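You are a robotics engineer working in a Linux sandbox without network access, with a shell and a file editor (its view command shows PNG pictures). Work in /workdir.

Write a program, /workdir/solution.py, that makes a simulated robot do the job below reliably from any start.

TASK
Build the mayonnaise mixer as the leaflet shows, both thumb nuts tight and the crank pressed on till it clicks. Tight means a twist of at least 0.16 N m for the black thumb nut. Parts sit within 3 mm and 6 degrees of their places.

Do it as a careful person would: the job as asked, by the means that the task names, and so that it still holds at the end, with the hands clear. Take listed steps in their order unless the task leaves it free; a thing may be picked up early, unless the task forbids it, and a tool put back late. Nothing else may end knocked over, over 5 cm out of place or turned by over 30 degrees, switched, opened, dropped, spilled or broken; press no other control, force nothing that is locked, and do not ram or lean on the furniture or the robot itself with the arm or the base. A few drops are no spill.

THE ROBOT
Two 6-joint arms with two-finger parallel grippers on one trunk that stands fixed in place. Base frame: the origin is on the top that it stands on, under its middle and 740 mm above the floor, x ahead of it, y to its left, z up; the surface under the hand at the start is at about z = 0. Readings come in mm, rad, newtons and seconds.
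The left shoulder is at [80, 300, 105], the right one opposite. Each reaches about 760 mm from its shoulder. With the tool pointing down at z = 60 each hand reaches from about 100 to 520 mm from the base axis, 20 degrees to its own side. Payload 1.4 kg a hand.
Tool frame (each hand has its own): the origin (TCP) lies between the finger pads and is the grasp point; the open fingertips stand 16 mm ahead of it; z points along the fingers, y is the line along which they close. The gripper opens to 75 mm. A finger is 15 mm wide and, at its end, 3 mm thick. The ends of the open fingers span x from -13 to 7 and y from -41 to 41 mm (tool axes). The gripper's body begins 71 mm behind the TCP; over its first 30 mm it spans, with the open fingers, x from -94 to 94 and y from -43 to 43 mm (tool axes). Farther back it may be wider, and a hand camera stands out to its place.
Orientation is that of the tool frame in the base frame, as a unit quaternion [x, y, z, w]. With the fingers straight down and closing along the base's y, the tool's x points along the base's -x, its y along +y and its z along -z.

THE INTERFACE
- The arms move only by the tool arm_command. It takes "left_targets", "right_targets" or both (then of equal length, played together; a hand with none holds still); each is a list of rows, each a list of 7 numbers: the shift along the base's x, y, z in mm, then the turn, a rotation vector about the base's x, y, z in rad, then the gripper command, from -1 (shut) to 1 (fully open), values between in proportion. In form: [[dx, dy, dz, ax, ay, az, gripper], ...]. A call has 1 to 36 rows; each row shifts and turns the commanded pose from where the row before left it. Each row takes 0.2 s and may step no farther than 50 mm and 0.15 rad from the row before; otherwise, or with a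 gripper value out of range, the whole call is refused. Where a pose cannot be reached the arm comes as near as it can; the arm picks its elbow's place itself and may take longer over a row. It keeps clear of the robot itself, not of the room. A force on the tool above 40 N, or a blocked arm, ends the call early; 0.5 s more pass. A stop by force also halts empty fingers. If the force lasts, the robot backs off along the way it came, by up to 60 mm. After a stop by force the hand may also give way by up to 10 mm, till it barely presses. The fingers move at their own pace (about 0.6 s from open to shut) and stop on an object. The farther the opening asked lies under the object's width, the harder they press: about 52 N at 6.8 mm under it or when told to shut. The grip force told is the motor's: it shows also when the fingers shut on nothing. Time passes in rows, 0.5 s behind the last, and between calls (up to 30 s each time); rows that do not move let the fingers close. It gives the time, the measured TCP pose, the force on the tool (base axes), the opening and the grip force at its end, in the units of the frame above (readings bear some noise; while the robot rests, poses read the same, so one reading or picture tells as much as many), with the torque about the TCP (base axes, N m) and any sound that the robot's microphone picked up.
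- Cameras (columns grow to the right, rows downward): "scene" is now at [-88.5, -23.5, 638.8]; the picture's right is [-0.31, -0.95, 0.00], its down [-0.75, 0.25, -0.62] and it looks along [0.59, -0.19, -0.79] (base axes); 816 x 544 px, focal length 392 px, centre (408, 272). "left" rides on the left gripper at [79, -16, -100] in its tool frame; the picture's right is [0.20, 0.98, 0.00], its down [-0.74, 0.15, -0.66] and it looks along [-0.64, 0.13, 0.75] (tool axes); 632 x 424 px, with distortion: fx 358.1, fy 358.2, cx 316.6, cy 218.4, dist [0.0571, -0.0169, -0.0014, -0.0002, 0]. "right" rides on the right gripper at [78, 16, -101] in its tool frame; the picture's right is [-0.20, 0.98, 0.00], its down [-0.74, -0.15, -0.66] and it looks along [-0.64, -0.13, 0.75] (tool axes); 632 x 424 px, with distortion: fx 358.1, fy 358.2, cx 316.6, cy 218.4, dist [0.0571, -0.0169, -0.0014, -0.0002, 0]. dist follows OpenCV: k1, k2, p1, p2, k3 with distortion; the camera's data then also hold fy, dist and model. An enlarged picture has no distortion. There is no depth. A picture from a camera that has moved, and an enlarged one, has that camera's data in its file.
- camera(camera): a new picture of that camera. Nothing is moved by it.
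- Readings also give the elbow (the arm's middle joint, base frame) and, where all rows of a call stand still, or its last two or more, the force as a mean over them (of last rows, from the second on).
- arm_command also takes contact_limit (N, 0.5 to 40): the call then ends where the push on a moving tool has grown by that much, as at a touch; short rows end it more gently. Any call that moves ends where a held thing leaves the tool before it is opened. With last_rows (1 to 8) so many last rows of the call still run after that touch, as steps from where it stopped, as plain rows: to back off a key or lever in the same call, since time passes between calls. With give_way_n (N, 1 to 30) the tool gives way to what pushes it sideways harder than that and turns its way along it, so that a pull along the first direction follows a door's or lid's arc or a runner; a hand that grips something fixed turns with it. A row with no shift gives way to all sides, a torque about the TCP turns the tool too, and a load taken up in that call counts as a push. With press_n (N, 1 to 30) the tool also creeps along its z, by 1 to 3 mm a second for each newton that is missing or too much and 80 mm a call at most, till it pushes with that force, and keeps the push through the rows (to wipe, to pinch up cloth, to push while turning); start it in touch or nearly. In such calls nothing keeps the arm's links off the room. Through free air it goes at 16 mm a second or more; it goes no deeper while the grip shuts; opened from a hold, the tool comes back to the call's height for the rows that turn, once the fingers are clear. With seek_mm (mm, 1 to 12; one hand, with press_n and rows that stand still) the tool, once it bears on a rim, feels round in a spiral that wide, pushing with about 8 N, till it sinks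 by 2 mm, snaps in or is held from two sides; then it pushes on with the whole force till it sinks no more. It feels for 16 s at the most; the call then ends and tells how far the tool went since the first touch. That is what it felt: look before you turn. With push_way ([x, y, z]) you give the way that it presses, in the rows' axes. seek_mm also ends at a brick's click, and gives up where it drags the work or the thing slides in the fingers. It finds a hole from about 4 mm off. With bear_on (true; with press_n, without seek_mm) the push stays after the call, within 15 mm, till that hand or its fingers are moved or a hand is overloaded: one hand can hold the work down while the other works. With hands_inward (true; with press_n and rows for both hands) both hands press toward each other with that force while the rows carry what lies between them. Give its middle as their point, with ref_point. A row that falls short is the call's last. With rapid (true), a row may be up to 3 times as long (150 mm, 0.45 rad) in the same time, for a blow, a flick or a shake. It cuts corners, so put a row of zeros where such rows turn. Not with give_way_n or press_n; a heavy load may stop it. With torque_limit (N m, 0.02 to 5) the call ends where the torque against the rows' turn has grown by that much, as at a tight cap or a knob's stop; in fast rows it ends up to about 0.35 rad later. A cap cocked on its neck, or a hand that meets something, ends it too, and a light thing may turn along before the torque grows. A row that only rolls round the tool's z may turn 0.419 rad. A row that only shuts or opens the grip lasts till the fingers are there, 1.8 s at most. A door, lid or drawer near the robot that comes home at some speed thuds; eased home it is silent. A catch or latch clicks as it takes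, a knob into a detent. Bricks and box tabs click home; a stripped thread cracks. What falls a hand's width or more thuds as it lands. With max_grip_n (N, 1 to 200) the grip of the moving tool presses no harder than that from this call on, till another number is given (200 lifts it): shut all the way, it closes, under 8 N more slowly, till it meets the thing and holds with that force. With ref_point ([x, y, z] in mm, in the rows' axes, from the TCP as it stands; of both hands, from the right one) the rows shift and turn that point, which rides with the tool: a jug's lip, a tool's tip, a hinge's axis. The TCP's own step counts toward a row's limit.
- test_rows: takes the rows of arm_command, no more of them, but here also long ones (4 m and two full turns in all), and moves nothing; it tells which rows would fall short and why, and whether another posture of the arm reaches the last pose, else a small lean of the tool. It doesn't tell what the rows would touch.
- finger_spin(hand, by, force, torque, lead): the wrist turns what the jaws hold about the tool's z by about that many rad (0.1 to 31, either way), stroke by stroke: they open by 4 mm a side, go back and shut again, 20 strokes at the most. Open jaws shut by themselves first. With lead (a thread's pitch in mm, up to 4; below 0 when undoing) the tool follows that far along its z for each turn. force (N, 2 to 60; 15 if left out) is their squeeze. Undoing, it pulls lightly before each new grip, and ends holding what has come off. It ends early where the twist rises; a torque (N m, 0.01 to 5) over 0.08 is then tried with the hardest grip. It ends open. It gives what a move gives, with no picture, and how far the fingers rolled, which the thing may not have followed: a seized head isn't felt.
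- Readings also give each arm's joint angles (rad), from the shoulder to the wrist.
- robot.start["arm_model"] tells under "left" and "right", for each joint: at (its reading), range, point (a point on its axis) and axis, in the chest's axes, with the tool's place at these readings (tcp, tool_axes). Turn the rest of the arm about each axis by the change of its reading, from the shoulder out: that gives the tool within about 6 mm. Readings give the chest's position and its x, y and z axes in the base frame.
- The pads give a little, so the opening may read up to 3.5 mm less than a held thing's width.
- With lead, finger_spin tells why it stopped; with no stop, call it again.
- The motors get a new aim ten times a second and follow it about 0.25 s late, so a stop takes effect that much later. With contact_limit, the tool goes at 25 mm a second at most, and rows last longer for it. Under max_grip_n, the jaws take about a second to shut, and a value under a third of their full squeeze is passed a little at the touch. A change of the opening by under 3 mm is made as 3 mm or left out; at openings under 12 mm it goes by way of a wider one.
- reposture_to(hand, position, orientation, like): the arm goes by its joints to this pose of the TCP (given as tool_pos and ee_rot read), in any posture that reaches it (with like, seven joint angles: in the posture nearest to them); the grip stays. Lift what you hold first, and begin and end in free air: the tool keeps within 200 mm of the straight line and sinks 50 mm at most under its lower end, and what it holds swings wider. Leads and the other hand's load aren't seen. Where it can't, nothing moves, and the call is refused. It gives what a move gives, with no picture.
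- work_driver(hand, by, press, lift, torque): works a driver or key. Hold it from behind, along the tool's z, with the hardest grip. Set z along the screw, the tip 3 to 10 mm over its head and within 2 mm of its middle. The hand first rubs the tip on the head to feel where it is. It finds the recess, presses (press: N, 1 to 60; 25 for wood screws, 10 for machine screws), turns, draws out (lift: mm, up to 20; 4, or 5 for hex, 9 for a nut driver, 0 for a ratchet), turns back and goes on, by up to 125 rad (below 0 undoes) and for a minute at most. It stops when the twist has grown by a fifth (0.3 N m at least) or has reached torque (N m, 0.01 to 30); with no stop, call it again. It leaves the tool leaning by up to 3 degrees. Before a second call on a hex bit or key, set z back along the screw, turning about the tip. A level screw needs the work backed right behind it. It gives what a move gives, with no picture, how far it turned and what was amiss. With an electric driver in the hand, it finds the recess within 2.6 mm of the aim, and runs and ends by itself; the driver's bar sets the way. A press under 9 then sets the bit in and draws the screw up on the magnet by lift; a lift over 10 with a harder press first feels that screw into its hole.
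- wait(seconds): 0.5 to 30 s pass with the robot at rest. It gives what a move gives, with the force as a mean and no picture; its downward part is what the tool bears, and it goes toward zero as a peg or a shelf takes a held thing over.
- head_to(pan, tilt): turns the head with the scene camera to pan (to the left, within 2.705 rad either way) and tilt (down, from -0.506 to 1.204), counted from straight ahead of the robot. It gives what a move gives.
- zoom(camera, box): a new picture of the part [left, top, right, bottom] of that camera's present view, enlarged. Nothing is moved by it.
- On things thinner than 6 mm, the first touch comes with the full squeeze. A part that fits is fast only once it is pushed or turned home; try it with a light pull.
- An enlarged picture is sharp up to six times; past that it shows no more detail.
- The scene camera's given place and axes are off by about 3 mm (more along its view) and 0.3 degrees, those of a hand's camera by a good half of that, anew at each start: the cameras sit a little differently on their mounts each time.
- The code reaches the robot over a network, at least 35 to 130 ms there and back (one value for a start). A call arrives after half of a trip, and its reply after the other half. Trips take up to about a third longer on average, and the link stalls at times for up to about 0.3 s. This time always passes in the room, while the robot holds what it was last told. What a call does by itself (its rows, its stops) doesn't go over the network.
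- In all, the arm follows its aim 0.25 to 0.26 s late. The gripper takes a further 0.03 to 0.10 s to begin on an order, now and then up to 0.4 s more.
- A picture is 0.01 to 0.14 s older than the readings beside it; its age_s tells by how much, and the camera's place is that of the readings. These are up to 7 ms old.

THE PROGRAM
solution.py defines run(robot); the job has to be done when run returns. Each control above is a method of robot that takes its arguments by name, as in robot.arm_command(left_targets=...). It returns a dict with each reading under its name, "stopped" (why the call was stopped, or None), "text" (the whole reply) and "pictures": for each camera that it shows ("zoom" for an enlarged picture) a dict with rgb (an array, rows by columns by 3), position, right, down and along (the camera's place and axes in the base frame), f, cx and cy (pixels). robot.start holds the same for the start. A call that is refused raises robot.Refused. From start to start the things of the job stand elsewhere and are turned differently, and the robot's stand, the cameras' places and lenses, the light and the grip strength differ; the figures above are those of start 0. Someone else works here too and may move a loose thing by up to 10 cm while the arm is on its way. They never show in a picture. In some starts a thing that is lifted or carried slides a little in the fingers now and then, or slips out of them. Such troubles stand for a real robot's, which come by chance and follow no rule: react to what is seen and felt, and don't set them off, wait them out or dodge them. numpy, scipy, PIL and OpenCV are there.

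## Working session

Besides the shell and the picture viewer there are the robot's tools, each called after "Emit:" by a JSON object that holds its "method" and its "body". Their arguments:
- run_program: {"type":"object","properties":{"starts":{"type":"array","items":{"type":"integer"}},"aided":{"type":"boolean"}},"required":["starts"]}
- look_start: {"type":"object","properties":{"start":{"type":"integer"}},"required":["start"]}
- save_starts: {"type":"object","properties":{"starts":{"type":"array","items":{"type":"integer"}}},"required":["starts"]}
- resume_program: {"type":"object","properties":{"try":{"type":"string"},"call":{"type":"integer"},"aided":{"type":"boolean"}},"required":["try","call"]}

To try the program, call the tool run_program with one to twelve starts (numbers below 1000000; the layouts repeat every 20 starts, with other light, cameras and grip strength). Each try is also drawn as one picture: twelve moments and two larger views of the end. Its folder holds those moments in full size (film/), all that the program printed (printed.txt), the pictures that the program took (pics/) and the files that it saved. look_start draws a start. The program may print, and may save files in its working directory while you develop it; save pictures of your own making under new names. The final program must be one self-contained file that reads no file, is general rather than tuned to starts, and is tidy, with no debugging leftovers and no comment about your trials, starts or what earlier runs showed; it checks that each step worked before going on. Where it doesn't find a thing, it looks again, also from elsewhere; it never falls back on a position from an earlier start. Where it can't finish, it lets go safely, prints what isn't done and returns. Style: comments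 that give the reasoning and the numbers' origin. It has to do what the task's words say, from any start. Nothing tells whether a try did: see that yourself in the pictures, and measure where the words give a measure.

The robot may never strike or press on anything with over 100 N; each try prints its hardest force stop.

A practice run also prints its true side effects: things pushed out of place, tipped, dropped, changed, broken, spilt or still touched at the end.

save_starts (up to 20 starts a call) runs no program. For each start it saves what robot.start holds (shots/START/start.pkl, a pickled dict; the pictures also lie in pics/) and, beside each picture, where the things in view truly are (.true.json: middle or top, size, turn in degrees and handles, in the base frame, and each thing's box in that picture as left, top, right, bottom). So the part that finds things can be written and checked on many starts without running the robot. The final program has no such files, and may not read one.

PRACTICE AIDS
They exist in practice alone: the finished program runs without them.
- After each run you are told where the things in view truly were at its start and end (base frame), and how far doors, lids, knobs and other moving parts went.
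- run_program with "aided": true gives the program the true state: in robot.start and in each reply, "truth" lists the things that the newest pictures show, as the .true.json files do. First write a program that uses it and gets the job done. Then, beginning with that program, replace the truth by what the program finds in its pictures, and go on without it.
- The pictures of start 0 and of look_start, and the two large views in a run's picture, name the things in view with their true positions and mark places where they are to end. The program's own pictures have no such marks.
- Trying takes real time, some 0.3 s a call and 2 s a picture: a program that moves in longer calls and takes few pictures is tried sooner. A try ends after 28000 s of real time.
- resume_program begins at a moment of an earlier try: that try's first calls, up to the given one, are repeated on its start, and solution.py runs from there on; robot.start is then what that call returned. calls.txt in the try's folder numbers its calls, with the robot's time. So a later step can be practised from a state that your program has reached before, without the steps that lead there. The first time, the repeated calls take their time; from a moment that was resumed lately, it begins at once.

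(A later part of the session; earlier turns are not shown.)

```bash
cd /workdir; cat dev/p4_parts.py
```

```text
from p3_kin import *  #DEV


# ------------------------------------------------------------------ the kit
# Sizes were measured by laying these shapes over enlarged pictures of the parts. Each frame has
# z up from the part's underside as built in, and x along the stand toward the crank's end.

POSTS, JAR_AT, BEARINGS, AXLE, BOSS = (-95, 95), (-20, 0), (-39, -1), (48, 0), (-20, -38)
BOARD_TOP, REST_TOP = 12, 20                    # above the table
FOOT_TOP, POST_TOP, ROD_TOP = 12, 128, 176      # above the stand's underside
BOARD_HALF = np.array([160.5, 340.5])


def stand_shape():
    shape = Shape().turned([(59, FOOT_TOP), (59, 23.4)], JAR_AT, rims=[1], bore=53).circle(55, 23.4, JAR_AT)
    for x in POSTS:
        shape.turned([(7.9, FOOT_TOP), (7.9, POST_TOP), (3, POST_TOP), (3, ROD_TOP - 1), (2, ROD_TOP)],
                     (x, 0), rims=[0, 1, 4])
    return shape


def rack_shape():
    """The two cups and the two sleeves that are fixed on the board, in the board's frame."""
    shape = Shape(slack=0.3)
    for at, outer, inner, top in (((-95, 295), 19.8, 15.7, 46.6), ((-95, 215), 19.8, 15.7, 46.6),
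                                  ((115, -225), 8.4, 4.6, 30), ((115, -300), 8.4, 4.6, 30)):
        shape.turned([(outer, BOARD_TOP), (outer, top)], at, rims=[1], bore=inner).circle(inner, top, at)
    return shape


def rests_shape():
    """The two bars on the board that the strap lies on."""
    return (Shape().box((22, 58), (-63.5, -56.5), (BOARD_TOP, REST_TOP), False)
            .box((22, 58), (76.5, 83.5), (BOARD_TOP, REST_TOP), False))


def room_shape():
    """The table, the two walls, and room for the cloths and tins beside the board; board's frame."""
    return (Shape(slack=1).box((-450, 400), (-600, 900), (-50, 0), False)
            .box((390, 440), (-600, 900), (0, 800), False).box((-900, 400), (-640, -585), (0, 800), False)
            .box((-180, 300), (365, 650), (0, 55), False).box((-70, 90), (-585, -405), (0, 45), False))


def leaflet_shape():
    """A sheet of 420 by 300 mm, x into it and z up along it, with the lines that frame its steps."""
    shape = Shape(4, 0.6).box((0, 8), (-210, 210), (0, 300), False)
    shape.path((0, 210, 0), (0, 210, 300), (0, -210, 300), (0, -210, 0))
    for z in (7.5, 95, 183, 270):
        shape.line((0, -201, z), (0, 201, z))
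    for y in np.linspace(-201, 201, 6):
        shape.line((0, y, 95), (0, y, 270))
    return shape


def gear_shape(teeth, tip, root, height):
    shape, under = Shape(), Shape().circle(4.2, 0)
    for k in range(teeth):
        tooth = np.array([(r * np.cos(2 * np.pi * (k + at) / teeth), r * np.sin(2 * np.pi * (k + at) / teeth), 0)
                          for r, at in ((root, -0.325), (tip, -0.125), (tip, 0.125), (root, 0.325), (root, 0.675))])
        shape.path(*(tooth + Z * height))
        under.path(*tooth)
        for corner in tooth[1:3]:
            shape.line(corner + Z * height, corner)
    shape.under = under.lines
    return shape.turned([((tip + root) / 2, 0), ((tip + root) / 2, height)], rims=[], outline=False)


def bridge_shape():
    shape = Shape(bar=True).box((-107, 107), (-26, 26), (0, 8))
    for x in POSTS:
        shape.turned([(9, 8), (9, 28)], (x, 0)).circle(3.5, 28, (x, 0)).circle(3.5, 0, (x, 0))
    for x in BEARINGS:
        shape.circle(18.8, 8, (x, 0)).circle(16.6, 8, (x, 0)).circle(16.6, 0, (x, 0))
    shape.turned([(10, 8), (10, 11), (4, 11), (4, 22.5), (3, 23.5)], AXLE, rims=[0, 1, 2, 4])
    return shape.turned([(10, 0), (10, 22)], BOSS).circle(6.3, 22, BOSS).circle(4.8, 0, BOSS)


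def beater_shape():
    shape = Shape().turned([(3, 0), (3, 98), (13.4, 98), (16.3, 101), (16.3, 109), (18.5, 109), (18.5, 112),
                            (4, 112), (4, 126), (3, 127)], rims=[2, 3, 5, 6, 7, 9])
    for a in np.arange(1, 8, 2) * np.pi / 4:
        shape.wire(1, *[(r * np.cos(a), r * np.sin(a), z) for r, z in ((2, 1), (13.7, 7.5), (13.7, 65), (3, 80))])
    # The loops take up the room that they sweep, but hide nothing.
    return shape.turned([(3, 0), (14.7, 8), (14.7, 65), (3, 81)], rims=[], outline=False, bore=0.1)


def strap_shape():
    shape = Shape(bar=True).box((-107, 107), (-14, 14), (0, 6))
    for z in (0, 6):
        shape.circle(7.9, z, AXLE).circle(3.7, z, (POSTS[0], 0)).circle(3.7, z, (POSTS[1], 0))
    return shape


def crank_shape():
    return (Shape().turned([(11.7, 0), (11.7, 17)]).circle(5.3, 0).box((10, 47), (-6, 6), (0, 5.6))
            .turned([(4.9, 5.6), (8.8, 16.5), (8.9, 31.7), (4.6, 37)], KNOB, rims=[3]))


KNOB = (41, 0)
PLAIN = 0.66                                    # the share of a thing's edges that a picture shows, as a rule
ROUND = np.arange(24) * np.pi / 12              # headings of the hand about a round hold


class Kind:
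    """What is alike in parts of one sort.

    holds: where the fingers can take it to build it in, as (x, y, the height that they must stay above,
    width, headings, what speaks against it). spares: holds from any side that only serve to move it or turn
    it over, as (point, width, ways of closing). guides: the heights above its seat at which it has to find
    a hole or a pin. tilts: in degrees, how it lies as laid out, and how it mostly lies if it has toppled.
    down: the tilts at which it can be let go on the board. yaws: the turns about its own axis that look
    different. tint: its colour and some points inside the pieces that have it. spins: it may sit
    at any turn. leans: it can lean on the board's edge. sides: by how much the fingers may be
    askew to its flanks. play: the tilts at which it can be brought in, as its holes are wide.
    catch: the height at which a thread or a snap stops it from sinking any farther by itself.
    flipped: the pose, upside down, in which it is just the same."""

    def __init__(self, shape, holds, guides, spares=(), tilts=((0,), ()), down=(0,), yaws=(0,), tint=None,
                 plain=PLAIN, teeth=0, spins=True, leans=False, sides=(0,), play=(0,), catch=0, flipped=None):
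        self.shape, self.holds, self.guides, self.tilts, self.down = shape, holds, guides, tilts, down
        self.tint, self.plain, self.teeth, self.spins, self.leans = tint, plain, teeth, spins, leans
        self.sides, self.play, self.catch, self.spares, self.flipped = sides, play, catch, spares, flipped
        self.yaws = np.arange(3) * 2 * np.pi / 3 / teeth if teeth else yaws
        self.grain = np.clip(shape.radius / 38, 1, 3)       # mm: the smallest detail that counts in a search


def ring_of(radius, z, count=8):
    around = np.arange(count) * 2 * np.pi / count
    return np.c_[radius * np.cos(around), radius * np.sin(around), np.full(count, z)]


ACROSS, FLANKS, FACES = ring_of(1, 0, 24), (Y, -Y), (Z, -Z)      # ways of closing the fingers on a spare hold

KINDS = {
    "jar": Kind(Shape().turned([(52, 0), (52, 105)], bore=48.6).circle(48.6, 105),
                [(50.3 * np.cos(a), 50.3 * np.sin(a), 84, 3.4, [a + np.pi / 2, a - np.pi / 2], 0) for a in ROUND],
                guides=[9], down=(0, 20), plain=0.45),
    "bridge": Kind(bridge_shape(), [(*BOSS, 0, 20, ROUND, 0), (*BOSS, 8, 20, ROUND, 0)], guides=[48],
                   spares=[((*BOSS, 13), 20, ACROSS), *(((x, 0, 4), 52, FLANKS) for x in (-70, 20, 70)),
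                           *(((x, y, 4), 8, FACES) for x in (-70, 20, 70) for y in (-16, 16))],
                   down=(0, 30, -30, -60, -130), yaws=np.arange(72) * np.pi / 36, spins=False,
                   tint=("green", [(x, y, 8) for x in (-75, 25, 72) for y in (-18, 18)])),
    "beater": Kind(beater_shape(), [(0, 0, 112, 8, ROUND, 0), (0, 0, 80, 6, ROUND, 0.5)], guides=[108, 10],
                   spares=[(Z * 105, 33, ACROSS)], tilts=((0,), (88,)), down=(88,), teeth=4, plain=0.6),
    "small gear": Kind(gear_shape(25, 20.1, 17.3, 8).turned([(11, 8), (11, 15)]).circle(4.2, 15),
                       [(0, 0, 8, 22, ROUND, 0), (0, 0, 0, 40, ROUND, 0.3)], guides=[16],
                       spares=[(Z * 4, 40, ACROSS), (Z * 7.5, 15, FACES)], down=(0, 30, 55, 88),
                       teeth=25, tint=("cream", ring_of(13, 8)), leans=True),
    "large gear": Kind(gear_shape(40, 31.2, 28.6, 8).turned([(10.7, 8), (10.7, 15), (7, 15), (7, 45), (5, 45),
                                                           (5, 57), (4, 58)], rims=[0, 1, 2, 3, 6]),
                       [(0, 0, 26, 14, ROUND, 0)], guides=[12.5], spares=[(Z * 30, 14, ACROSS), (Z * 4, 62, ACROSS)],
                       tilts=((0,), (118,)), down=(0, 25, 50, 118),
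                       teeth=40, tint=("brass", ring_of(22, 5)), plain=0.62),
    "strap": Kind(strap_shape(), [(x, 0, z, 28, [0, np.pi], abs(x) / 60 + z / 6 + 1)
                                  for x in (0, -10, 10, -20, 20) for z in (-6, -0.5)],
                  spares=[((x, 0, 4), *hold) for x in range(-90, 91, 30) for hold in ((28, FLANKS), (6, FACES))],
                  sides=(-15, -12, -9, 0, 9, 12, 15), play=(-8, -4, 0, 4, 8), guides=[41, 28, 20], down=(0, 45, -45),
                  yaws=np.arange(72) * np.pi / 36, spins=False, plain=0.74, flipped=up(6) @ turn(X * np.pi)),
    "nut": Kind(Shape().turned([(7.8, 0), (7.8, 5), (13.3, 5), (13.3, 16)]).circle(3.1, 16).circle(3.5, 0),
                [(0, 0, 2, 26.6, ROUND, 0)], guides=[14], spares=[(Z * 10, 26.6, ACROSS), (Z * 8, 16, FACES)],
                catch=6, down=(0, 20, 90), tint=("black", ring_of(8, 10)), leans=True),
    "crank": Kind(crank_shape(), [(0, 0, 1, 23.4, ROUND, 0), (0, 0, 6, 23.4, ROUND, 0.1)], guides=[13], catch=7,
                  spares=[(Z * 8.5, 23.4, ACROSS), ((*KNOB, 25), 17.8, ACROSS), (Z * 8.5, 17, FACES)],
                  tilts=((89, -89), (0,)), down=(0, 15, -15, 89, -89), spins=False, yaws=np.arange(36) * np.pi / 18,
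                  tint=("red", [(*KNOB, z) for z in (17, 22, 27, 32)]), plain=0.58),
    "funnel": Kind(Shape().turned([(4.5, 0), (4.5, 20), (9, 20), (9, 39), (24, 59), (24, 73)],
                                  rims=[0, 2, 4, 5]).circle(20.4, 73),
                   [(0, 0, 57, 48, ROUND, 0), (0, 0, 22, 18, ROUND, 0.3)], guides=[20],
                   spares=[(Z * 66, 48, ACROSS), (Z * 30, 18, ACROSS), (Z * 10, 9, ACROSS)],
                   tilts=((0,), (72, 180)), down=(72,)),
    "pin": Kind(Shape().turned([(3.5, 0), (3.5, 59), (6, 59), (7.9, 61), (7.9, 74), (6, 76)], rims=[3, 4, 5]),
                [(0, 0, 63, 16, ROUND, 0)], guides=[50], spares=[(Z * 68, 16, ACROSS), (Z * 30, 7, ACROSS)],
                tilts=((0,), (86,)), down=(86,), plain=0.56, tint=("red", [(0, 0, z) for z in (64, 68, 72)])),
}


class Part(Body):
    """A part of the mixer, and its seat: where the leaflet shows it, in the frame of what bears it."""

    def __init__(self, name, kind, bearer, seat):
        self.kind = KINDS[kind]
        super().__init__(name, self.kind.shape)
        self.bearer, self.seat = bearer, pose(seat)
        self.known = self.done = False
        self.fast = not self.kind.catch         # a thread has to be tight and a snap has to click; the rest only sit
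        self.came_from = []                     # where it has lain on the board, the latest last
        self.failed = []                        # poses of the tool in which it was taken to no avail

    @property
    def place(self):
        """Its seat on the bearer as that sits now. However a bearer has spun, the heading is the stand's."""
        T = self.bearer.T @ self.seat
        if isinstance(self.bearer, Part) and self.bearer.kind.spins:
            axes = self.bearer.place[:3, :3]
            T[:3, :3] = rot(swing(axes[:, 2], T[:3, 2])) @ axes
        return T

    @property
    def height(self):
        return (inv(self.place) @ self.T)[2, 3]

    @property
    def threaded(self):
        """Is it over its seat, and low enough to be on its pins or in its hole?"""
        x, y, z = (inv(self.place) @ self.T)[:3, 3]
        return np.hypot(x, y) < 8 and -5 < z < self.kind.guides[0] + 3

    @property
    def caught(self):
        """Has it got as far as its thread or snap?"""
        return self.threaded and self.kind.catch > 0 and self.height < self.kind.catch + 2.5

    @property
    def guided(self):
        """Is it so far on all of its pins that it can't but stay on them?"""
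        return self.threaded and self.height < self.kind.guides[-1] - 6

    def miss(self):
        """How far its middle is off its place, and how askew it is: mm and rad."""
        step = step_to(self.place @ pose(self.shape.middle), self.T @ pose(self.shape.middle))
        return norm(step[:3]), angle(self.T[:3, 2], self.place[:3, 2]) if self.kind.spins else norm(step[3:])

    @property
    def in_place(self):
        """The task allows 3 mm and 6 degrees; one degree is kept for the pictures' error."""
        off, askew = self.miss()
        return off < 3 and askew < deg(5)

    def goals(self):
        """The poses in which it can be brought to its seat, and what speaks against each."""
        ways = list(itertools.product(ROUND if self.kind.spins else [0], deg(self.kind.play)))
        return (np.array([self.place @ turn(Z * yaw) @ turn(X * tilt) for yaw, tilt in ways]),
                np.array([30 * tilt ** 2 for _, tilt in ways]))


def parts_in_order(stand):
    """The parts in the order of the leaflet's steps 2 to 11; step 1, the stand, is there already."""
    jar = Part("jar", "jar", stand, (*JAR_AT, FOOT_TOP + 2))
    bridge = Part("bridge", "bridge", stand, (0, 0, POST_TOP))
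    sides = ("left", "right")
    beaters = [Part(f"{side} beater", "beater", bridge, (x, 0, -100)) for side, x in zip(sides, BEARINGS)]
    gears = [Part(f"{side} small gear", "small gear", beater, (0, 0, 112)) for side, beater in zip(sides, beaters)]
    large = Part("large gear", "large gear", bridge, (*AXLE, 11))
    strap = Part("strap", "strap", stand, (0, 0, POST_TOP + 28))
    nuts = [Part(f"{side} thumb nut", "nut", stand, (x, 0, POST_TOP + 34)) for side, x in zip(sides, POSTS)]
    crank = Part("crank", "crank", large, (0, 0, 45))
    funnel = Part("funnel", "funnel", bridge, (*BOSS, 2))
    pin = Part("drip pin", "pin", funnel, (0, 0, 23))
    return [jar, bridge, *beaters, *gears, large, strap, *nuts, crank, funnel, pin]
```

```bash
cd /workdir; cat dev/p8_plan.py
```

```text
from p7_bench import *  #DEV


# ------------------------------------------------------------------ keeping clear

DOWN = np.diag([-1.0, 1.0, -1.0])               # tool axes with the fingers down, closing along y
JOINT_ROOM = 0.05                               # rad kept to a joint's end, for its friction and sag
BACK = 45.0                                     # the hand comes in along its fingers from this far (mm)
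AWAY = 28.0                                     # and leaves as far, which takes the fingertips off any part
LIFT = 18.0                                     # a part is lifted this far before it is carried off
HOVER = 3.0                                     # mm over a hole or pin at which it is lined up
ABOVE = 2 * HOVER
FINGERS = 2 * len(FINGER_BALLS)
HEAD_COLUMN = Body("head's column", Shape().turned([(55, 0), (55, 700)]))
# test_rows shows the robot keeping its hand 60 mm from its arm's base axis; 10 more are for the readings' error.
ARM_BASE = Shape().turned([(70, -SHOULDERS["right"][2]), (70, 15)])


def gaps(bench, arm, qs, opening, skip=()):
    """For each posture, how far the fingers, the rest of the arm and what it holds are from all else."""
    centres, radii = arm.balls(qs, opening)
    first_held = len(radii)
    other = bench.watcher if arm is bench.arm else bench.arm
    if arm.held:
        skin, tools = apply(arm.held.local, arm.held.shape.skin), arm.forward(qs)
        centres = np.concatenate([centres, skin @ tools[:, :3, :3].swapaxes(1, 2) + tools[:, None, :3, 3]], 1)
        radii = np.r_[radii, np.zeros(len(skin))]
    least = np.full(centres.shape[:2], 100.0)
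    lows, highs = (np.ascontiguousarray(centres.transpose(2, 0, 1)) + way * (radii + 30) for way in (-1, 1))
    for body in bench.things() + [other.bulk, HEAD_COLUMN]:
        if body is not arm.held and body not in skip:
            box = apply(body.T, body.shape.skin)
            near = ((lows < box.max(0)[:, None, None]) & (highs > box.min(0)[:, None, None])).all(0)
            if near.any():
                least[near] = np.minimum(least[near], body.shape.distance(apply(inv(body.T), centres[near])))
    # The hand and its load also have to keep clear of their own arm's base and upper arm.
    first_link = first_held - sum(map(len, BALLS_ON_LINKS[:3]))
    hand, upper = np.r_[:first_link, first_held:len(radii)], first_link + np.arange(len(BALLS_ON_LINKS[0]))
    to_base = ARM_BASE.distance(centres[:, hand].reshape(-1, 3) - arm.base).reshape(len(qs), -1)
    to_upper = [norm(centres[:, hand] - centres[:, k, None], axis=2) - radii[k] for k in upper]
    least[:, hand] = np.min([least[:, hand], to_base, *to_upper], 0)
    least -= radii
    return least[:, :FINGERS].min(1), least[:, FINGERS:first_held].min(1), least[:, first_held:].min(1, initial=100)


def between(a, b, step):
    return np.linspace(a, b, int(abs(b - a).max() / step) + 2)


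def raised(arm, q, height):
    """A posture like q with the hand higher; it leans forward where the wrist can't keep it upright."""
    T = up(height) @ arm.forward(q)
    across = rot(Z * q[0]) @ Y
    qs = arm.inverse(np.array([moved(T, np.r_[0, 0, 0, -lean * across]) for lean in np.arange(12) * 0.1]))
    return qs[np.argmax(arm.room(qs) > 0.03)]


def route(bench, arm, goal):
    """A way to that posture that keeps 20 mm from everything, or as much as its ends allow; less, if need be."""
    start, opening, rng = arm.q, arm.opening, np.random.default_rng(0)
    ends = np.array([start, goal])
    places, room = arm.forward(ends)[:, :3, 3], np.min(gaps(bench, arm, ends, opening), 0)

    def blocked(a, b, margin):
        qs = between(a, b, 0.025)
        gain = 0.01 * margin * cdist(arm.forward(qs)[:, :3, 3], places)
        needed = (np.minimum(0.7 * room, room - 1) + gain).min(1)
        return (np.min(gaps(bench, arm, qs, opening), 0) < needed.clip(None, margin)).any()

    nodes = [start, goal] + [raised(arm, start + (goal - start) * share, height)
                             for share in (0, 0.5, 1) for height in (40, 90, 150, 220)]
    nodes += [arm.inverse(T @ up(-back)) for T in arm.forward(ends) for back in (40, 90)]
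    verdicts = {}
    for margin in (20, 20, 20, 20, 14, 10, 7):
        verdicts = {leg: bad for leg, bad in verdicts.items() if margin == 20 or not bad}
        nodes = [q for i, q in enumerate(nodes) if i < 2 or arm.room(q) > 0]
        # A joint's turn costs by how far it swings the hand; each corner costs a little, too.
        lengths = cdist(*[np.array(nodes) * [3, 3, 3, 1.5, 1.5, 1]] * 2) + 0.1
        while True:
            for (i, j), bad in verdicts.items():
                if bad:
                    lengths[i, j] = lengths[j, i] = 0
            before, way = dijkstra(lengths, indices=1, return_predecessors=True)[1], [0]
            while way[-1] != 1 and way[-1] >= 0:
                way.append(before[way[-1]])
            if way[-1] < 0:
                break
            for leg in zip(way, way[1:]):
                if leg not in verdicts:
                    verdicts[leg] = blocked(nodes[leg[0]], nodes[leg[1]], margin)
                if verdicts[leg]:
                    break
            else:
                return [nodes[i] for i in way]
        more = np.array([raised(arm, start + (goal - start) * rng.integers(3) / 2 + rng.normal(0, 0.25, 6),
                                rng.uniform(0, 200)) for _ in range(30)])
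        more = more[arm.room(more) > 0]
        nodes += list(more[np.min(gaps(bench, arm, more, opening), 0) > 20][:12])
    raise Upset(f"there is no free way for the {arm.side} arm")


def eased(way, step=0.09):
    """Rows along a route that start and end each leg gently, so that nothing swings out of the fingers."""
    rows = []
    for a, b in zip(way, way[1:]):
        n = int(1.5 * (abs(b - a) * [1, 1, 1, 0.7, 0.7, 0.7]).max() / step) + 2
        rows += [a + (b - a) * (1 - np.cos(np.pi * (i + 1) / n)) / 2 for i in range(n)]
    return np.array(rows)


# ------------------------------------------------------------------ choosing a grasp

SIDE_GAP = 5.0                                  # mm between each open finger and the part
TIP_GAP = 1.5                                   # mm between the fingertips and what is under them


@functools.cache
def grasps(kind):
    """Poses of the tool in the part's frame; for each the width held, what speaks against it, and
    whether it serves for building the part in."""
    found = []
    for x, y, floor, width, headings, cost in kind.holds:
        for heading, lean, side in itertools.product(headings, deg(np.arange(-135, 136, 7.5)), deg(kind.sides)):
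            if floor + TIP_GAP + width * abs(side) > kind.shape.skin[:, 2].max() - 3:
                continue                        # the higher finger would miss it
            R = rot(Z * heading) @ rot(X * side) @ rot(-Y * lean) @ DOWN
            corners = np.array(list(itertools.product((FINGER[0, 1], FINGER_EDGE), (-width / 2, width / 2), [TIP])))
            place = np.array([x, y, 0]) - R @ [0, 0, TIP - 5]
            place[2] = floor + TIP_GAP - (corners @ R[2]).min()
            # The more upright the fingers, the more of their pads is on the part.
            found.append((pose(place, R), width, cost + 1.5 * abs(lean - 0.1) + 3 * abs(side), True))
    for point, width, ways in kind.spares:
        for way, roll, depth in itertools.product(ways, deg(np.arange(0, 360, 7.5)), (5, 1)):
            # The fingertips reach that deep past the point. The farther from its middle, the more the part twists.
            found.append((pose(point, rot(swing(Y, way)) @ rot(Y * roll)) @ up(depth - TIP), width,
                          3.3 - 0.2 * depth + norm(point - kind.shape.middle) / 40, False))
    return tuple(map(np.array, zip(*found)))


def joint_room(care):
    """Without any care a joint may be right at its end, as the hand then leans a little instead."""
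    return np.interp(care, (0, 1), (-0.01, JOINT_ROOM))


def strain(bench, ways, openings, skip=(), care=1.0):
    """The cost of each way of the tool (ways by steps by pose): nearness to things and to the joints'
    ends. It is infinite where the hand can't go. With care (0..1) it keeps some room in hand, which may
    be used up once the part is held, as it never sits in the fingers quite as planned."""
    arm = bench.arm
    qs = arm.inverse(ways)
    room = np.where(ways[:, 0, 2, 2] < 0.05, arm.room(qs).min(1), -1)      # the hand never comes from below
    bent = abs(qs[:, 0, 4:] - [np.pi / 2, 0]).sum(1)
    cost = np.where(room > joint_room(care), 4 * (0.18 - room).clip(0) + 0.15 * bent, np.inf)
    near = np.full((2, len(qs)), 100.0)
    # Most ways fail at their first pose, which saves trying the others.
    for opening, steps in itertools.product(np.unique(openings), (slice(1), slice(1, None))):
        chosen = np.isfinite(cost) & (openings == opening)
        if chosen.any():
            found = np.array(gaps(bench, arm, qs[chosen, steps].reshape(-1, 6), opening, skip)[:2])
            near[:, chosen] = np.minimum(near[:, chosen], found.reshape(2, chosen.sum(), -1).min(2))
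            # The balls are fuller than the hand, so a little overlap is no touch yet.
            cost[(near[0] <= 1.1 * care - 0.5) | (near[1] <= 3 * care - 2)] = np.inf
    return cost + 0.15 * (3 - near[0]).clip(0) + 0.06 * (12 - near[1]).clip(0)


def way_in(tools, height, back=BACK):
    """The poses that a hand goes through at a place: in and out along its fingers, and straight up."""
    return np.stack([tools, *(tools @ up(-share * back) for share in (0.3, 0.6, 1)),
                     up(height / 2) @ tools, up(height) @ tools], 1)


def place_costs(bench, part, tools, widths, height, care):
    """The cost of bringing the part down from that height with the tool ending in each of these poses."""
    held, bench.arm.held = bench.arm.held, None
    costs = strain(bench, way_in(tools, height, AWAY), np.broadcast_to(widths + 7, len(tools)), [part], care)
    bench.arm.held = held
    return costs


def up_on_stand(bench, body):
    return lowest(body.shape, body.T) > BOARD_TOP + 22 and \
        (abs(apply(inv(bench.stand.T), middle_of(body))[:2]) < (130, 70)).all()


def lift_for(bench, part):
    """How far the part has to rise to be free: off its pin, off whatever it hangs on in the stand,
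    out of its cup, or just off what it lies on."""
    if isinstance(part, Part) and part.threaded:
        return part.kind.guides[0] + ABOVE - part.height
    if up_on_stand(bench, part):
        return max(BOARD_TOP + ROD_TOP + ABOVE - lowest(part.shape, part.T), LIFT)
    return 50 if overlap(part, bench.rack) > -6 else LIFT


def free_spots(bench, part):
    """Places on the board with room for the part and the hand round it, the best first."""
    grid = np.array([(x, y, BOARD_TOP + 5) for x in range(-120, 121, 20) for y in range(-300, 301, 20)])
    spots = apply(bench.board.T, grid)
    others = [body for body in bench.things() if body not in (part, bench.board, bench.room)]
    room = np.min([body.shape.distance(apply(inv(body.T), spots + Z * z)) - z / 2
                   for body in others for z in (0, 40, 80)], 0)
    to_edge = (BOARD_HALF - abs(grid[:, :2])).min(1)
    # The wrist has the most freedom some 370 mm from the shoulder.
    merit = (room - part.shape.radius).clip(None, 60) + (to_edge - part.shape.radius - 10).clip(None, 0) \
        - 0.2 * abs(norm((spots - bench.arm.base)[:, :2], axis=1) - 370)
    best = []
    for i in np.argsort(-merit):
        if room[i] > 25 and all(norm(spots[i] - other) > 70 for other in best):
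            best.append(spots[i])
    return best[:8]


def roomy(bench, part, stops):
    """Those of the stops at which the part is on the board and clear of other things."""
    others = [body for body in bench.things() if body not in (part, bench.board)]
    return [T for T in stops if bench.over_board(apply(T, part.shape.skin), -20).all()
            and all(overlap(Body("", part.shape, T), other) < -5 for other in others)]


def place_aside(bench, part):
    """Where to put down a part that can't be built in as it is held: back where it lay, or else on a
    free spot, just as it hangs. If it has slid in the fingers, it may have to drop the last bit.
    Gives None if there is no such place."""
    back = [T @ turn(Z * yaw) for T in part.came_from[-1:] for yaw in (ROUND if part.kind.spins else [0])]
    others = roomy(bench, part, [resting(part.shape, rot(Z * yaw) @ part.T[:3, :3], spot, BOARD_TOP)
                                 for spot in free_spots(bench, part)[:3] for yaw in ROUND])
    for drop, stops in itertools.product((0, 3, 7), filter(None, (back, others))):
        stops = up(drop) @ np.array(stops)
        height = lift_for(bench, Body("", part.shape, stops[0]))
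        costs = place_costs(bench, part, stops @ inv(part.local), bench.arm.grip, height, care=0)
        if np.isfinite(costs.min()):
            return stops[costs.argmin()]


def settled(part, T):
    """How a part that is let go in that pose comes to rest: it lies so, or tips back onto its underside.
    Each kind's tilts for this are well short of those at which it would topple the other way."""
    back = swing(T[:3, 2], Z)
    if norm(back) > deg(65):
        return T
    skin = apply(T, part.shape.skin)
    edge = skin[skin[:, 2].argmin()]
    T = pose(edge) @ turn(back) @ pose(-edge) @ T
    return up(edge[2] - lowest(part.shape, T)) @ T


class Planner:
    """Finds the moves that bring a part to its seat. Costs are arrays with an entry for each grasp."""

    def __init__(self, bench, part, care):
        self.bench, self.part, self.care = bench, part, care
        self.poses, self.widths, self.costs, self.builds = grasps(part.kind)
        self.at_seat = {}

    def take_costs(self, T):
        """The costs of taking the part when it lies at T."""
        bench, part, before = self.bench, self.part, self.part.T
        part.T = T
        ways = way_in(T @ self.poses, lift_for(bench, part))
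        costs = self.costs + strain(bench, ways[:, :4], self.widths + 2 * SIDE_GAP, care=self.care)
        chosen = np.isfinite(costs)
        costs[chosen] += strain(bench, ways[chosen][:, [0, 4, 5]], self.widths[chosen], [part], self.care)
        part.T = before
        return costs

    def put_costs(self, T, costs):
        """These costs of holding the part, with those of putting it down at T on top."""
        chosen, total = np.isfinite(costs), costs.copy()
        total[chosen] += place_costs(self.bench, self.part, T @ self.poses[chosen], self.widths[chosen],
                                     lift_for(self.bench, Body("", self.part.shape, T)), self.care)
        return total

    def finish(self, costs):
        """The least cost of taking the part at these costs and building it in, and the grasp for it."""
        (goals, extra), height, best = self.part.goals(), self.part.kind.guides[0] + ABOVE, (np.inf, None)
        for i in np.argsort(np.where(self.builds, costs, np.inf))[:self.builds.sum()]:
            if costs[i] >= best[0] - 0.15:
                break
            if i not in self.at_seat:
                self.at_seat[i] = (extra + place_costs(self.bench, self.part, goals @ self.poses[i],
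                                                       self.widths[i], height, self.care)).min()
            best = min(best, (costs[i] + self.at_seat[i], i), key=by_score)
        return best

    def stops(self):
        """Where it can be put down, in batches: on its rests, if it has any, and on one free spot after the other."""
        bench, part = self.bench, self.part
        return [part.came_from[:part.kind.shape.bar]] + [
            roomy(bench, part, [resting(part.shape, rot(Z * yaw) @ rot(X * deg(tilt)), spot, BOARD_TOP)
                                for tilt in part.kind.down for yaw in ROUND[::2]]) for spot in free_spots(bench, part)]

    def next_move(self):
        """The first of the fewest moves, as (grasp, width, stop); None if four won't do. Where no grasp serves both
        for taking the part and for building it in, it is put down at a stop, turned another way; else stop is None."""
        part = self.part
        held = self.take_costs(part.T)
        for tool in part.failed:
            held += 0.7 * (norm(rotvec((part.T @ self.poses)[:, :3, :3] @ tool[:3, :3].T), axis=1) < 0.4)
        cost, i = self.finish(held)
        if np.isfinite(cost):
            return self.poses[i], self.widths[i], None
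        firsts, reached = {}, []                # the first move on the way to each grasp; the stops got to so far
        for _ in range(3):
            then, before = np.full(len(held), np.inf), dict(firsts)
            for batch in self.stops if np.isfinite(held.min()) else ():
                plans = [(np.inf, None)]
                for stop in (stop for stop in batch if id(stop) not in reached):
                    costs = self.put_costs(stop, held)
                    i, rest = costs.argmin(), settled(part, stop)
                    if np.isfinite(costs[i]):
                        reached.append(id(stop))
                        move = before.get(i, (self.poses[i], self.widths[i], stop))
                        # A part that has to tip over may not come to rest quite as planned.
                        costs = costs[i] + norm(step_to(stop, rest)[3:]) + self.take_costs(rest)
                        plans.append((self.finish(costs)[0], move))
                        firsts.update(dict.fromkeys(np.flatnonzero(costs < then), move))
                        then = np.minimum(then, costs)
                cost, move = min(plans, key=by_score)
                if move:
                    return move
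            held = then


STROKE_STEP = deg(7.5)


def longest_stroke(bench, nut):
    """The tool's poses, with the nut right down, through the longest clockwise turn that the arm can
    make; and at which of them it comes and goes. The wrist can't keep the hand upright up there,
    so the hand leans, and circles about the rod."""
    poses, widths, costs, _ = grasps(nut.kind)
    turns = np.array([nut.place @ turn(Z * yaw) for yaw in deg(270) - STROKE_STEP * np.arange(49)])
    opening, best = np.full(len(turns), widths[0] + 2 * SIDE_GAP), (3, None, None)
    for grasp, cost in zip(poses[12:25], costs[12:25]):         # those of one heading that lean by up to 45 degrees
        tools = turns @ grasp
        high = up(max(nut.height, 0)) @ tools
        free = np.isfinite(strain(bench, np.stack([tools, high], 1), opening, [nut]))
        doors = strain(bench, np.stack([high, high @ up(-AWAY)], 1), opening, [nut])
        for first, last in np.flatnonzero(np.diff(np.r_[0, free, 0])).reshape(-1, 2):
            if np.isfinite(doors[first:last].min()) and last - first - 4 * cost > best[0]:
                best = last - first - 4 * cost, tools[first:last], doors[first:last].argmin()
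    if best[1] is None:
        raise Upset(f"there is no room to turn the {nut.name}")
    return best[1:]


def view_of(bench, spot, eyes):
    """A posture in which the hand's camera looks down on that spot, past the fingertips, and
    from another side than these eyes did; or None."""
    arm = bench.arm
    eye, ray = arm.camera.local[:3, 3], arm.camera.local[:3, :3] @ unit(np.array([0, -0.27, 1]))
    axes = [rot(Z * heading) @ rot(Y * lean) @ DOWN for heading in ROUND for lean in (0, 0.25, 0.5, 0.75, 1)]
    tools = np.array([pose(spot - R @ (eye + distance * ray), R) for R in axes for distance in (300, 370)])
    qs = arm.inverse(tools)
    tools, qs = (array[arm.room(qs) > 2 * JOINT_ROOM] for array in (tools, qs))
    patch = spot + ring_of(20 if eyes else 50, 5)
    views = [(hidden(patch, apply(T, eye), bench.things()).mean() + T[2, :3] @ ray
              + 0.5 * any(angle(apply(T, eye) - spot, other - spot) < deg(25) for other in eyes), i)
             for i, T in enumerate(tools)]
    for _, i in sorted(views):
        if np.min(gaps(bench, arm, qs[i, None], FULL_OPENING)) > 25:
            return qs[i]
```

```bash
cd /workdir; sed -n 1,270p dev/p9_job.py
```

```text
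from p8_plan import *  #DEV


# ------------------------------------------------------------------ the job

PARK = np.array([-2.4, 0.35, 1.15, 1.45, np.pi / 2, 0])     # the right arm, out of the scene camera's view
WATCH = np.array([0.11, 0.09, 1.12, 1.36, 2.57, 1.91])      # the left camera looks at the stand from its side
HEAD_TURNS = ((-0.45, 0.85), (-0.25, 0.75), (-0.65, 0.95))  # the first has the board in the picture's middle
TRIES = 8                                                   # for each part
PITCH = 1.0                                                 # mm that a nut sinks in a turn
NUT_OPENING = KINDS["nut"].holds[0][3] + 2 * SIDE_GAP
# The pads slip on a nut's ribs at 0.02 N m for each N of grip, which caps the twist at about 0.6 N m.
NUT_GRIP = 30
TIGHT = 0.28                                                # N m: the 0.16 asked for, and 0.12 for the reading's error
# What the scene camera searches: the board with a hand's width round it, and the leaflet.
WORK_PLACE = np.array([(x, y, 0) for x in (110, 580) for y in (-720, 140)]
                      + [(x, y, 150) for x in (230, 560) for y in (-500, 100)]
                      + [(710, y, 270) for y in (-470, -40)], float)


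class Job(Bench):
    """The right hand builds. The left one only holds its camera, as the parts lie beyond its reach."""

    # ---- getting about

    def travel(self, goal, opening=None, arm=None):
        """Go to that posture, and have the fingers that far open there; on the way they stay narrow."""
        arm = arm or self.arm
        if opening is not None and opening < arm.asked:
            arm.open_to(opening)
        arm.follow(eased(route(self, arm, goal)))
        if opening is not None and opening > arm.asked:
            arm.open_to(opening)

    def trim(self, body, goal, tolerance, point=np.zeros(3), yaw=False):
        """Take out what that point of the hand or its load is off to the side, with the wrist alone."""
        for _ in range(6):
            here = apply(body.T, point)
            miss, turned = apply(goal, point) - here, step_to(body.T, goal)[5] if yaw else None
            print('      trim', miss.round(1), np.degrees(step_to(body.T, goal)[3:]).round(1))  #DEV
            step = 0.8 * self.arm.wrist_step(here, miss, turned)
            if max(norm(miss[:2]), 100 * abs(turned or 0)) < tolerance or abs(step).max() < FINEST:
                break
            self.arm.follow([self.arm.q + step], learn=0.3)

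    def bring(self, body, goal, tolerance=2.0, point=np.zeros(3), yaw=False):
        """Bring the hand or its load to that pose, through free air."""
        arm = self.arm
        in_hand = inv(arm.tool.T) @ body.T
        goal = arm.forward(arm.posture(goal @ inv(in_hand))) @ in_hand
        # Friction alone makes it miss by up to 15 mm at first, and by 8 mm once its lag has been learnt.
        for allowed in (22, 12, 12, 12):
            miss = step_to(body.T, goal)
            print('      bring', miss[:3].round(1), np.degrees(miss[3:]).round(1))  #DEV
            if norm(miss[:2]) < 2.5 and abs(miss[2]) < max(tolerance, 1.5) and norm(miss[3:]) < deg(1.5):
                break
            arm.follow(arm.line(goal @ inv(in_hand)))
            if norm(step_to(body.T, goal)[:3]) > allowed:
                raise Upset("something is in the hand's way")
        self.trim(body, goal, tolerance, point, yaw)

    # ---- getting ready

    def fit_camera_to_fingers(self):
        """The camera sits a little differently each time; the open fingers in its picture tell how."""
        arm = self.arm
        fingers = [Body("finger", finger_outline(side), pose(Y * side * arm.opening / 2), arm.tool) for side in (1, -1)]
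        before = arm.camera.local  #DEV
        picture = Picture(self.robot.start["pictures"]["right"], arm.camera)
        fit([picture], fingers, {arm.camera: loose(1.7, 0.17)}, [], 12)
        print('camera', step_to(before, arm.camera.local).round(3))  #DEV

    def get_ready(self):
        arm, watcher = self.arm, self.watcher
        self.fit_camera_to_fingers()
        arm.follow(eased([arm.q, PARK]))
        for pan, tilt in HEAD_TURNS:
            self.robot.head_to(pan=pan, tilt=tilt)
            self.head.T = camera_pose(self.robot.camera(camera="scene")["pictures"]["scene"])
            picture = self.enlarged("scene", WORK_PLACE, 0.5)
            self.find_fixtures(picture)
            if self.fixtures:
                break
        else:
            raise Upset("the stand isn't to be seen")
        self.find_parts(picture)
        record("survey", [picture], self.things(), self.blockers())  #DEV
        pictures = [picture]
        # Till its camera has placed it, a hand may be 25 mm off, so the first look is from high up.
        overview = pose(self.stand.T[:3, 3] + [-40, -215, 225], rot(Z * -0.7) @ rot(-Y * 0.35) @ rot(Z * 1.6) @ DOWN)
        for hand, posture, opening in ((watcher, WATCH, SHUT), (arm, arm.posture(overview), FULL_OPENING)):
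            for swivel in (0, 0.1, -0.1):
                self.travel(posture + swivel * np.eye(6)[0], opening, hand)
                picture = self.picture(hand.side)
                if self.place_camera(hand, picture) > 0.5:
                    break
            else:
                raise Upset(f"the {hand.side} hand's camera doesn't show the work place")
            pictures.append(picture)
            print(hand.side, self.seen(self.stand), np.degrees(hand.inverse(hand.tool.T) - hand.read).round(1))  #DEV
        # Seen from three sides, things are placed better than from one.
        free = {part: doubt_at_rest(part) for part in self.parts if part.known}
        free.update({self.head: loose(1, 0.1), watcher.tool: loose(4, 0.5), arm.tool: loose(4, 0.5)})
        free.update({self.leaflet: loose(3, 1), self.stand: loose(1, 0.01, z=0.01, yaw=0.5),
                     self.board: loose(1, 0.01, z=0.01, yaw=0.5)})
        fit(pictures, self.things(), free, self.blockers(), 8)
        record("three views", pictures, self.things(), self.blockers())  #DEV
        for hand in (watcher, arm):
            hand.learn_offset()
        print('offset', np.degrees(arm.offset).round(1))  #DEV

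    # ---- finding things again

    def take_stock(self, wanted):
        """With the arm out of the way, see where everything is now."""
        self.travel(PARK)
        picture = self.enlarged("scene", WORK_PLACE, 0.5)
        self.check_fixtures(picture)
        self.check_parts(picture)
        lost = not wanted.known
        self.find_parts(picture)
        record("stock", [picture], self.things(), self.blockers())  #DEV
        if lost:
            self.hunt(wanted, picture)

    def hunt(self, part, picture):
        """Look for the part with the two far cameras, and then with the hand's: where a picture
        suggests it, else near where it last was and where the scene camera can't see."""
        last, part.known = middle_of(part), False
        hunt = Hunt(self, part, [part.T, part.place @ up(part.kind.catch)])       # it may have dropped into its seat
        hunt.add(picture)
        self.watcher.take(self.arm.reply)
        if self.place_camera(self.watcher, self.picture("left")) > 0.5:
            hunt.add(self.enlarged("left", WORK_PLACE, 0.5))
            record("search left", [hunt.searches[-1].picture], self.things(), self.blockers())  #DEV
        spots = apply(self.board.T, list(itertools.product((-150, 0, 150), (-340, -170, 0, 170, 340), [BOARD_TOP])))
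        covered = hidden(spots, self.head.T[:3, 3], self.blockers())
        spots = sorted(zip(norm(spots - last, axis=1) - 200 * covered, spots), key=by_score)
        for _ in range(len(spots) + 10):
            lead = hunt.lead()
            if lead is None and (hunt.found is not None or not spots):
                break
            spot, eyes = (spots.pop(0)[1], []) if lead is None else (lead, [search.eye for search in hunt.searches])
            posture = view_of(self, spot, eyes)
            if posture is not None:
                self.travel(posture, SHUT)
                self.look()
                hunt.add(self.enlarged("right", spot + ring_of(110 + part.shape.radius, 0), 0.5))
                record("search", [hunt.searches[-1].picture], self.things(), self.blockers())  #DEV
        if hunt.found is not None:
            part.T, part.known = hunt.found, True
        print('   hunt', part.name, len(hunt.searches), part.known, middle_of(part).round(), round(np.degrees(angle(part.T[:3, 2], Z))))  #DEV

    def back_off(self):
        """Draw the fingers back, or else lift them."""
        arm = self.arm
        for goal in (arm.tool.T @ up(-AWAY), up(AWAY) @ arm.tool.T, arm.tool.T @ up(-AWAY / 2)):
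            if arm.room(arm.inverse(goal)) > 0:
                return arm.follow(arm.line(goal, 5), learn=0)

    def free_hand(self):
        """After an upset: put down what the fingers still hold, if there is a place for it, and get clear."""
        arm, part = self.arm, self.arm.held
        arm.aim_here()
        arm.lags = np.array([-FRICTION, FRICTION])
        if not part:
            arm.relax(opening=arm.opening + 9)
            self.back_off()
        elif arm.opening < max(arm.grip - 3, 1.5):      # it has slipped out
            self.let_go(part, None)
            part.known = False
        elif part.caught or part.guided:
            self.let_go(part, part.bearer)
        else:
            if part.threaded or gaps(self, arm, arm.q[None], arm.opening)[2] < 10:
                arm.lift(lift_for(self, part))
            self.sight(part, loose(4, 8))
            stop = place_aside(self, part)
            if stop is not None:
                self.set_down(part, stop)

    # ---- taking a part

    def sight(self, part, doubt, point=None, guess=None):
        """Measure the part's pose anew. Returns whether it showed."""
        subjects = {part: doubt}
        if point is not None and isinstance(part.bearer, Part):
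            subjects[part.bearer] = loose(0.4, 0.5, z=0.2, yaw=2 if part.bearer.kind.spins else 0.3)
        before = part.local
        T0 = part.T  #DEV
        self.look(subjects, point, guess)
        d = step_to(T0, part.T); print('      part', d[:3].round(1), np.degrees(d[3:]).round(1), 'at', middle_of(part).round(1))  #DEV
        if self.seen(part) < 0.55:
            part.local = before
        return self.seen(part) >= 0.55

    def see(self, part, doubt, point=None, guess=None):
        """The same, where the part has to be there."""
        if not self.sight(part, doubt, point, guess):
            part.known = part is self.arm.held
            raise Upset(f"the {part.name} isn't where it was")
        if point is not None and self.seen(self.stand, unseen=1) < 0.45:
            raise Upset("the stand isn't where it was")

    def take(self, part, grasp, width):
        arm = self.arm
        print('   grasp', grasp[:3, 3].round(), (part.T @ grasp)[:3, 2].round(2), 'q', arm.inverse(part.T @ grasp).round(2))  #DEV
        self.travel(arm.posture(part.T @ grasp @ up(-BACK)), width + 2 * SIDE_GAP)
        for back, nearer in ((BACK, 22), (22, 0)):
            self.see(part, doubt_at_rest(part))
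            self.bring(arm.tool, part.T @ grasp @ up(-back), 3)
            self.bring(arm.tool, part.T @ grasp @ up(-nearer), 3 if nearer else 1.5)
        part.failed.append(arm.tool.T)
        arm.open_to(0, max_grip_n=200)
        print('   opening', arm.opening, width, arm.reply['right_finger_force'])  #DEV
        if not -min(4.5, 0.8 * width) < arm.opening - width < 2.5:
            raise Upset(f"the fingers didn't close on the {part.name} as they should")
        height = lift_for(self, part)
        if not (part.threaded or up_on_stand(self, part)):
            part.came_from.append(part.T)
        part.attach(arm.tool)
        arm.held, arm.grip = part, arm.opening
        # The jaws have pushed it to their middle.
        part.local = pose(-Y * apply(part.local, grasp[:3, 3])[1]) @ part.local
        if not part.caught:
            arm.lift(height)
        self.see(part, loose(1.5, 3))

    # ---- putting it down

    def let_go(self, part, bearer):
        arm = self.arm
        arm.relax()
        part.attach(bearer)
        arm.held = None
        arm.open_to(arm.opening + 9)
        self.back_off()

    def set_down(self, part, stop):
        """Put the part down on the board, or back where it was."""
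        arm, height = self.arm, lift_for(self, Body("", part.shape, stop))
        self.travel(arm.posture(up(height + 3) @ stop @ inv(part.local)))
        for gap in (height, 4):
            self.sight(part, loose(1.5, 2))
            self.bring(part, up(gap) @ stop, 1.5)
        arm.follow(arm.line(up(stop[2, 3] - part.T[2, 3] - 1.5) @ arm.tool.T, 2), learn=0)
        self.let_go(part, None)
        part.T = settled(part, stop)

    # ---- putting it in its place

    def over_seat(self, part, height):
        """The pose at that height over the seat that is nearest to the part's own, and the point of
        the part that is then level with the first thing that it has to go into or over."""
        seat = part.place @ up(height)
        yaw = rotvec(inv(seat) @ part.T)[2] if part.kind.spins else 0
        tilt = min(part.kind.play, key=lambda tilt: abs(rotvec(inv(seat) @ part.T)[0] - deg(tilt)))
        return (seat @ turn(Z * yaw) @ turn(X * deg(tilt)),
                Z * np.clip(part.kind.guides[0] - height, 0, part.shape.skin[:, 2].max()))

    def line_up(self, part, height):
        for _ in range(3):
            goal, point = self.over_seat(part, height)
            self.bring(part, goal, 1, point, not part.kind.spins)
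            self.see(part, loose(0.7, 1), apply(part.T, point))
            goal, point = self.over_seat(part, height)
            miss = step_to(part.T @ pose(point), goal @ pose(point))
            print('    lined up?', miss[:3].round(1), np.degrees(miss[3:]).round(1))  #DEV
            if norm(miss[:2]) < 1.5 and abs(miss[2]) < 2.5 and norm(miss[3:]) < deg(1.5):
                break
```

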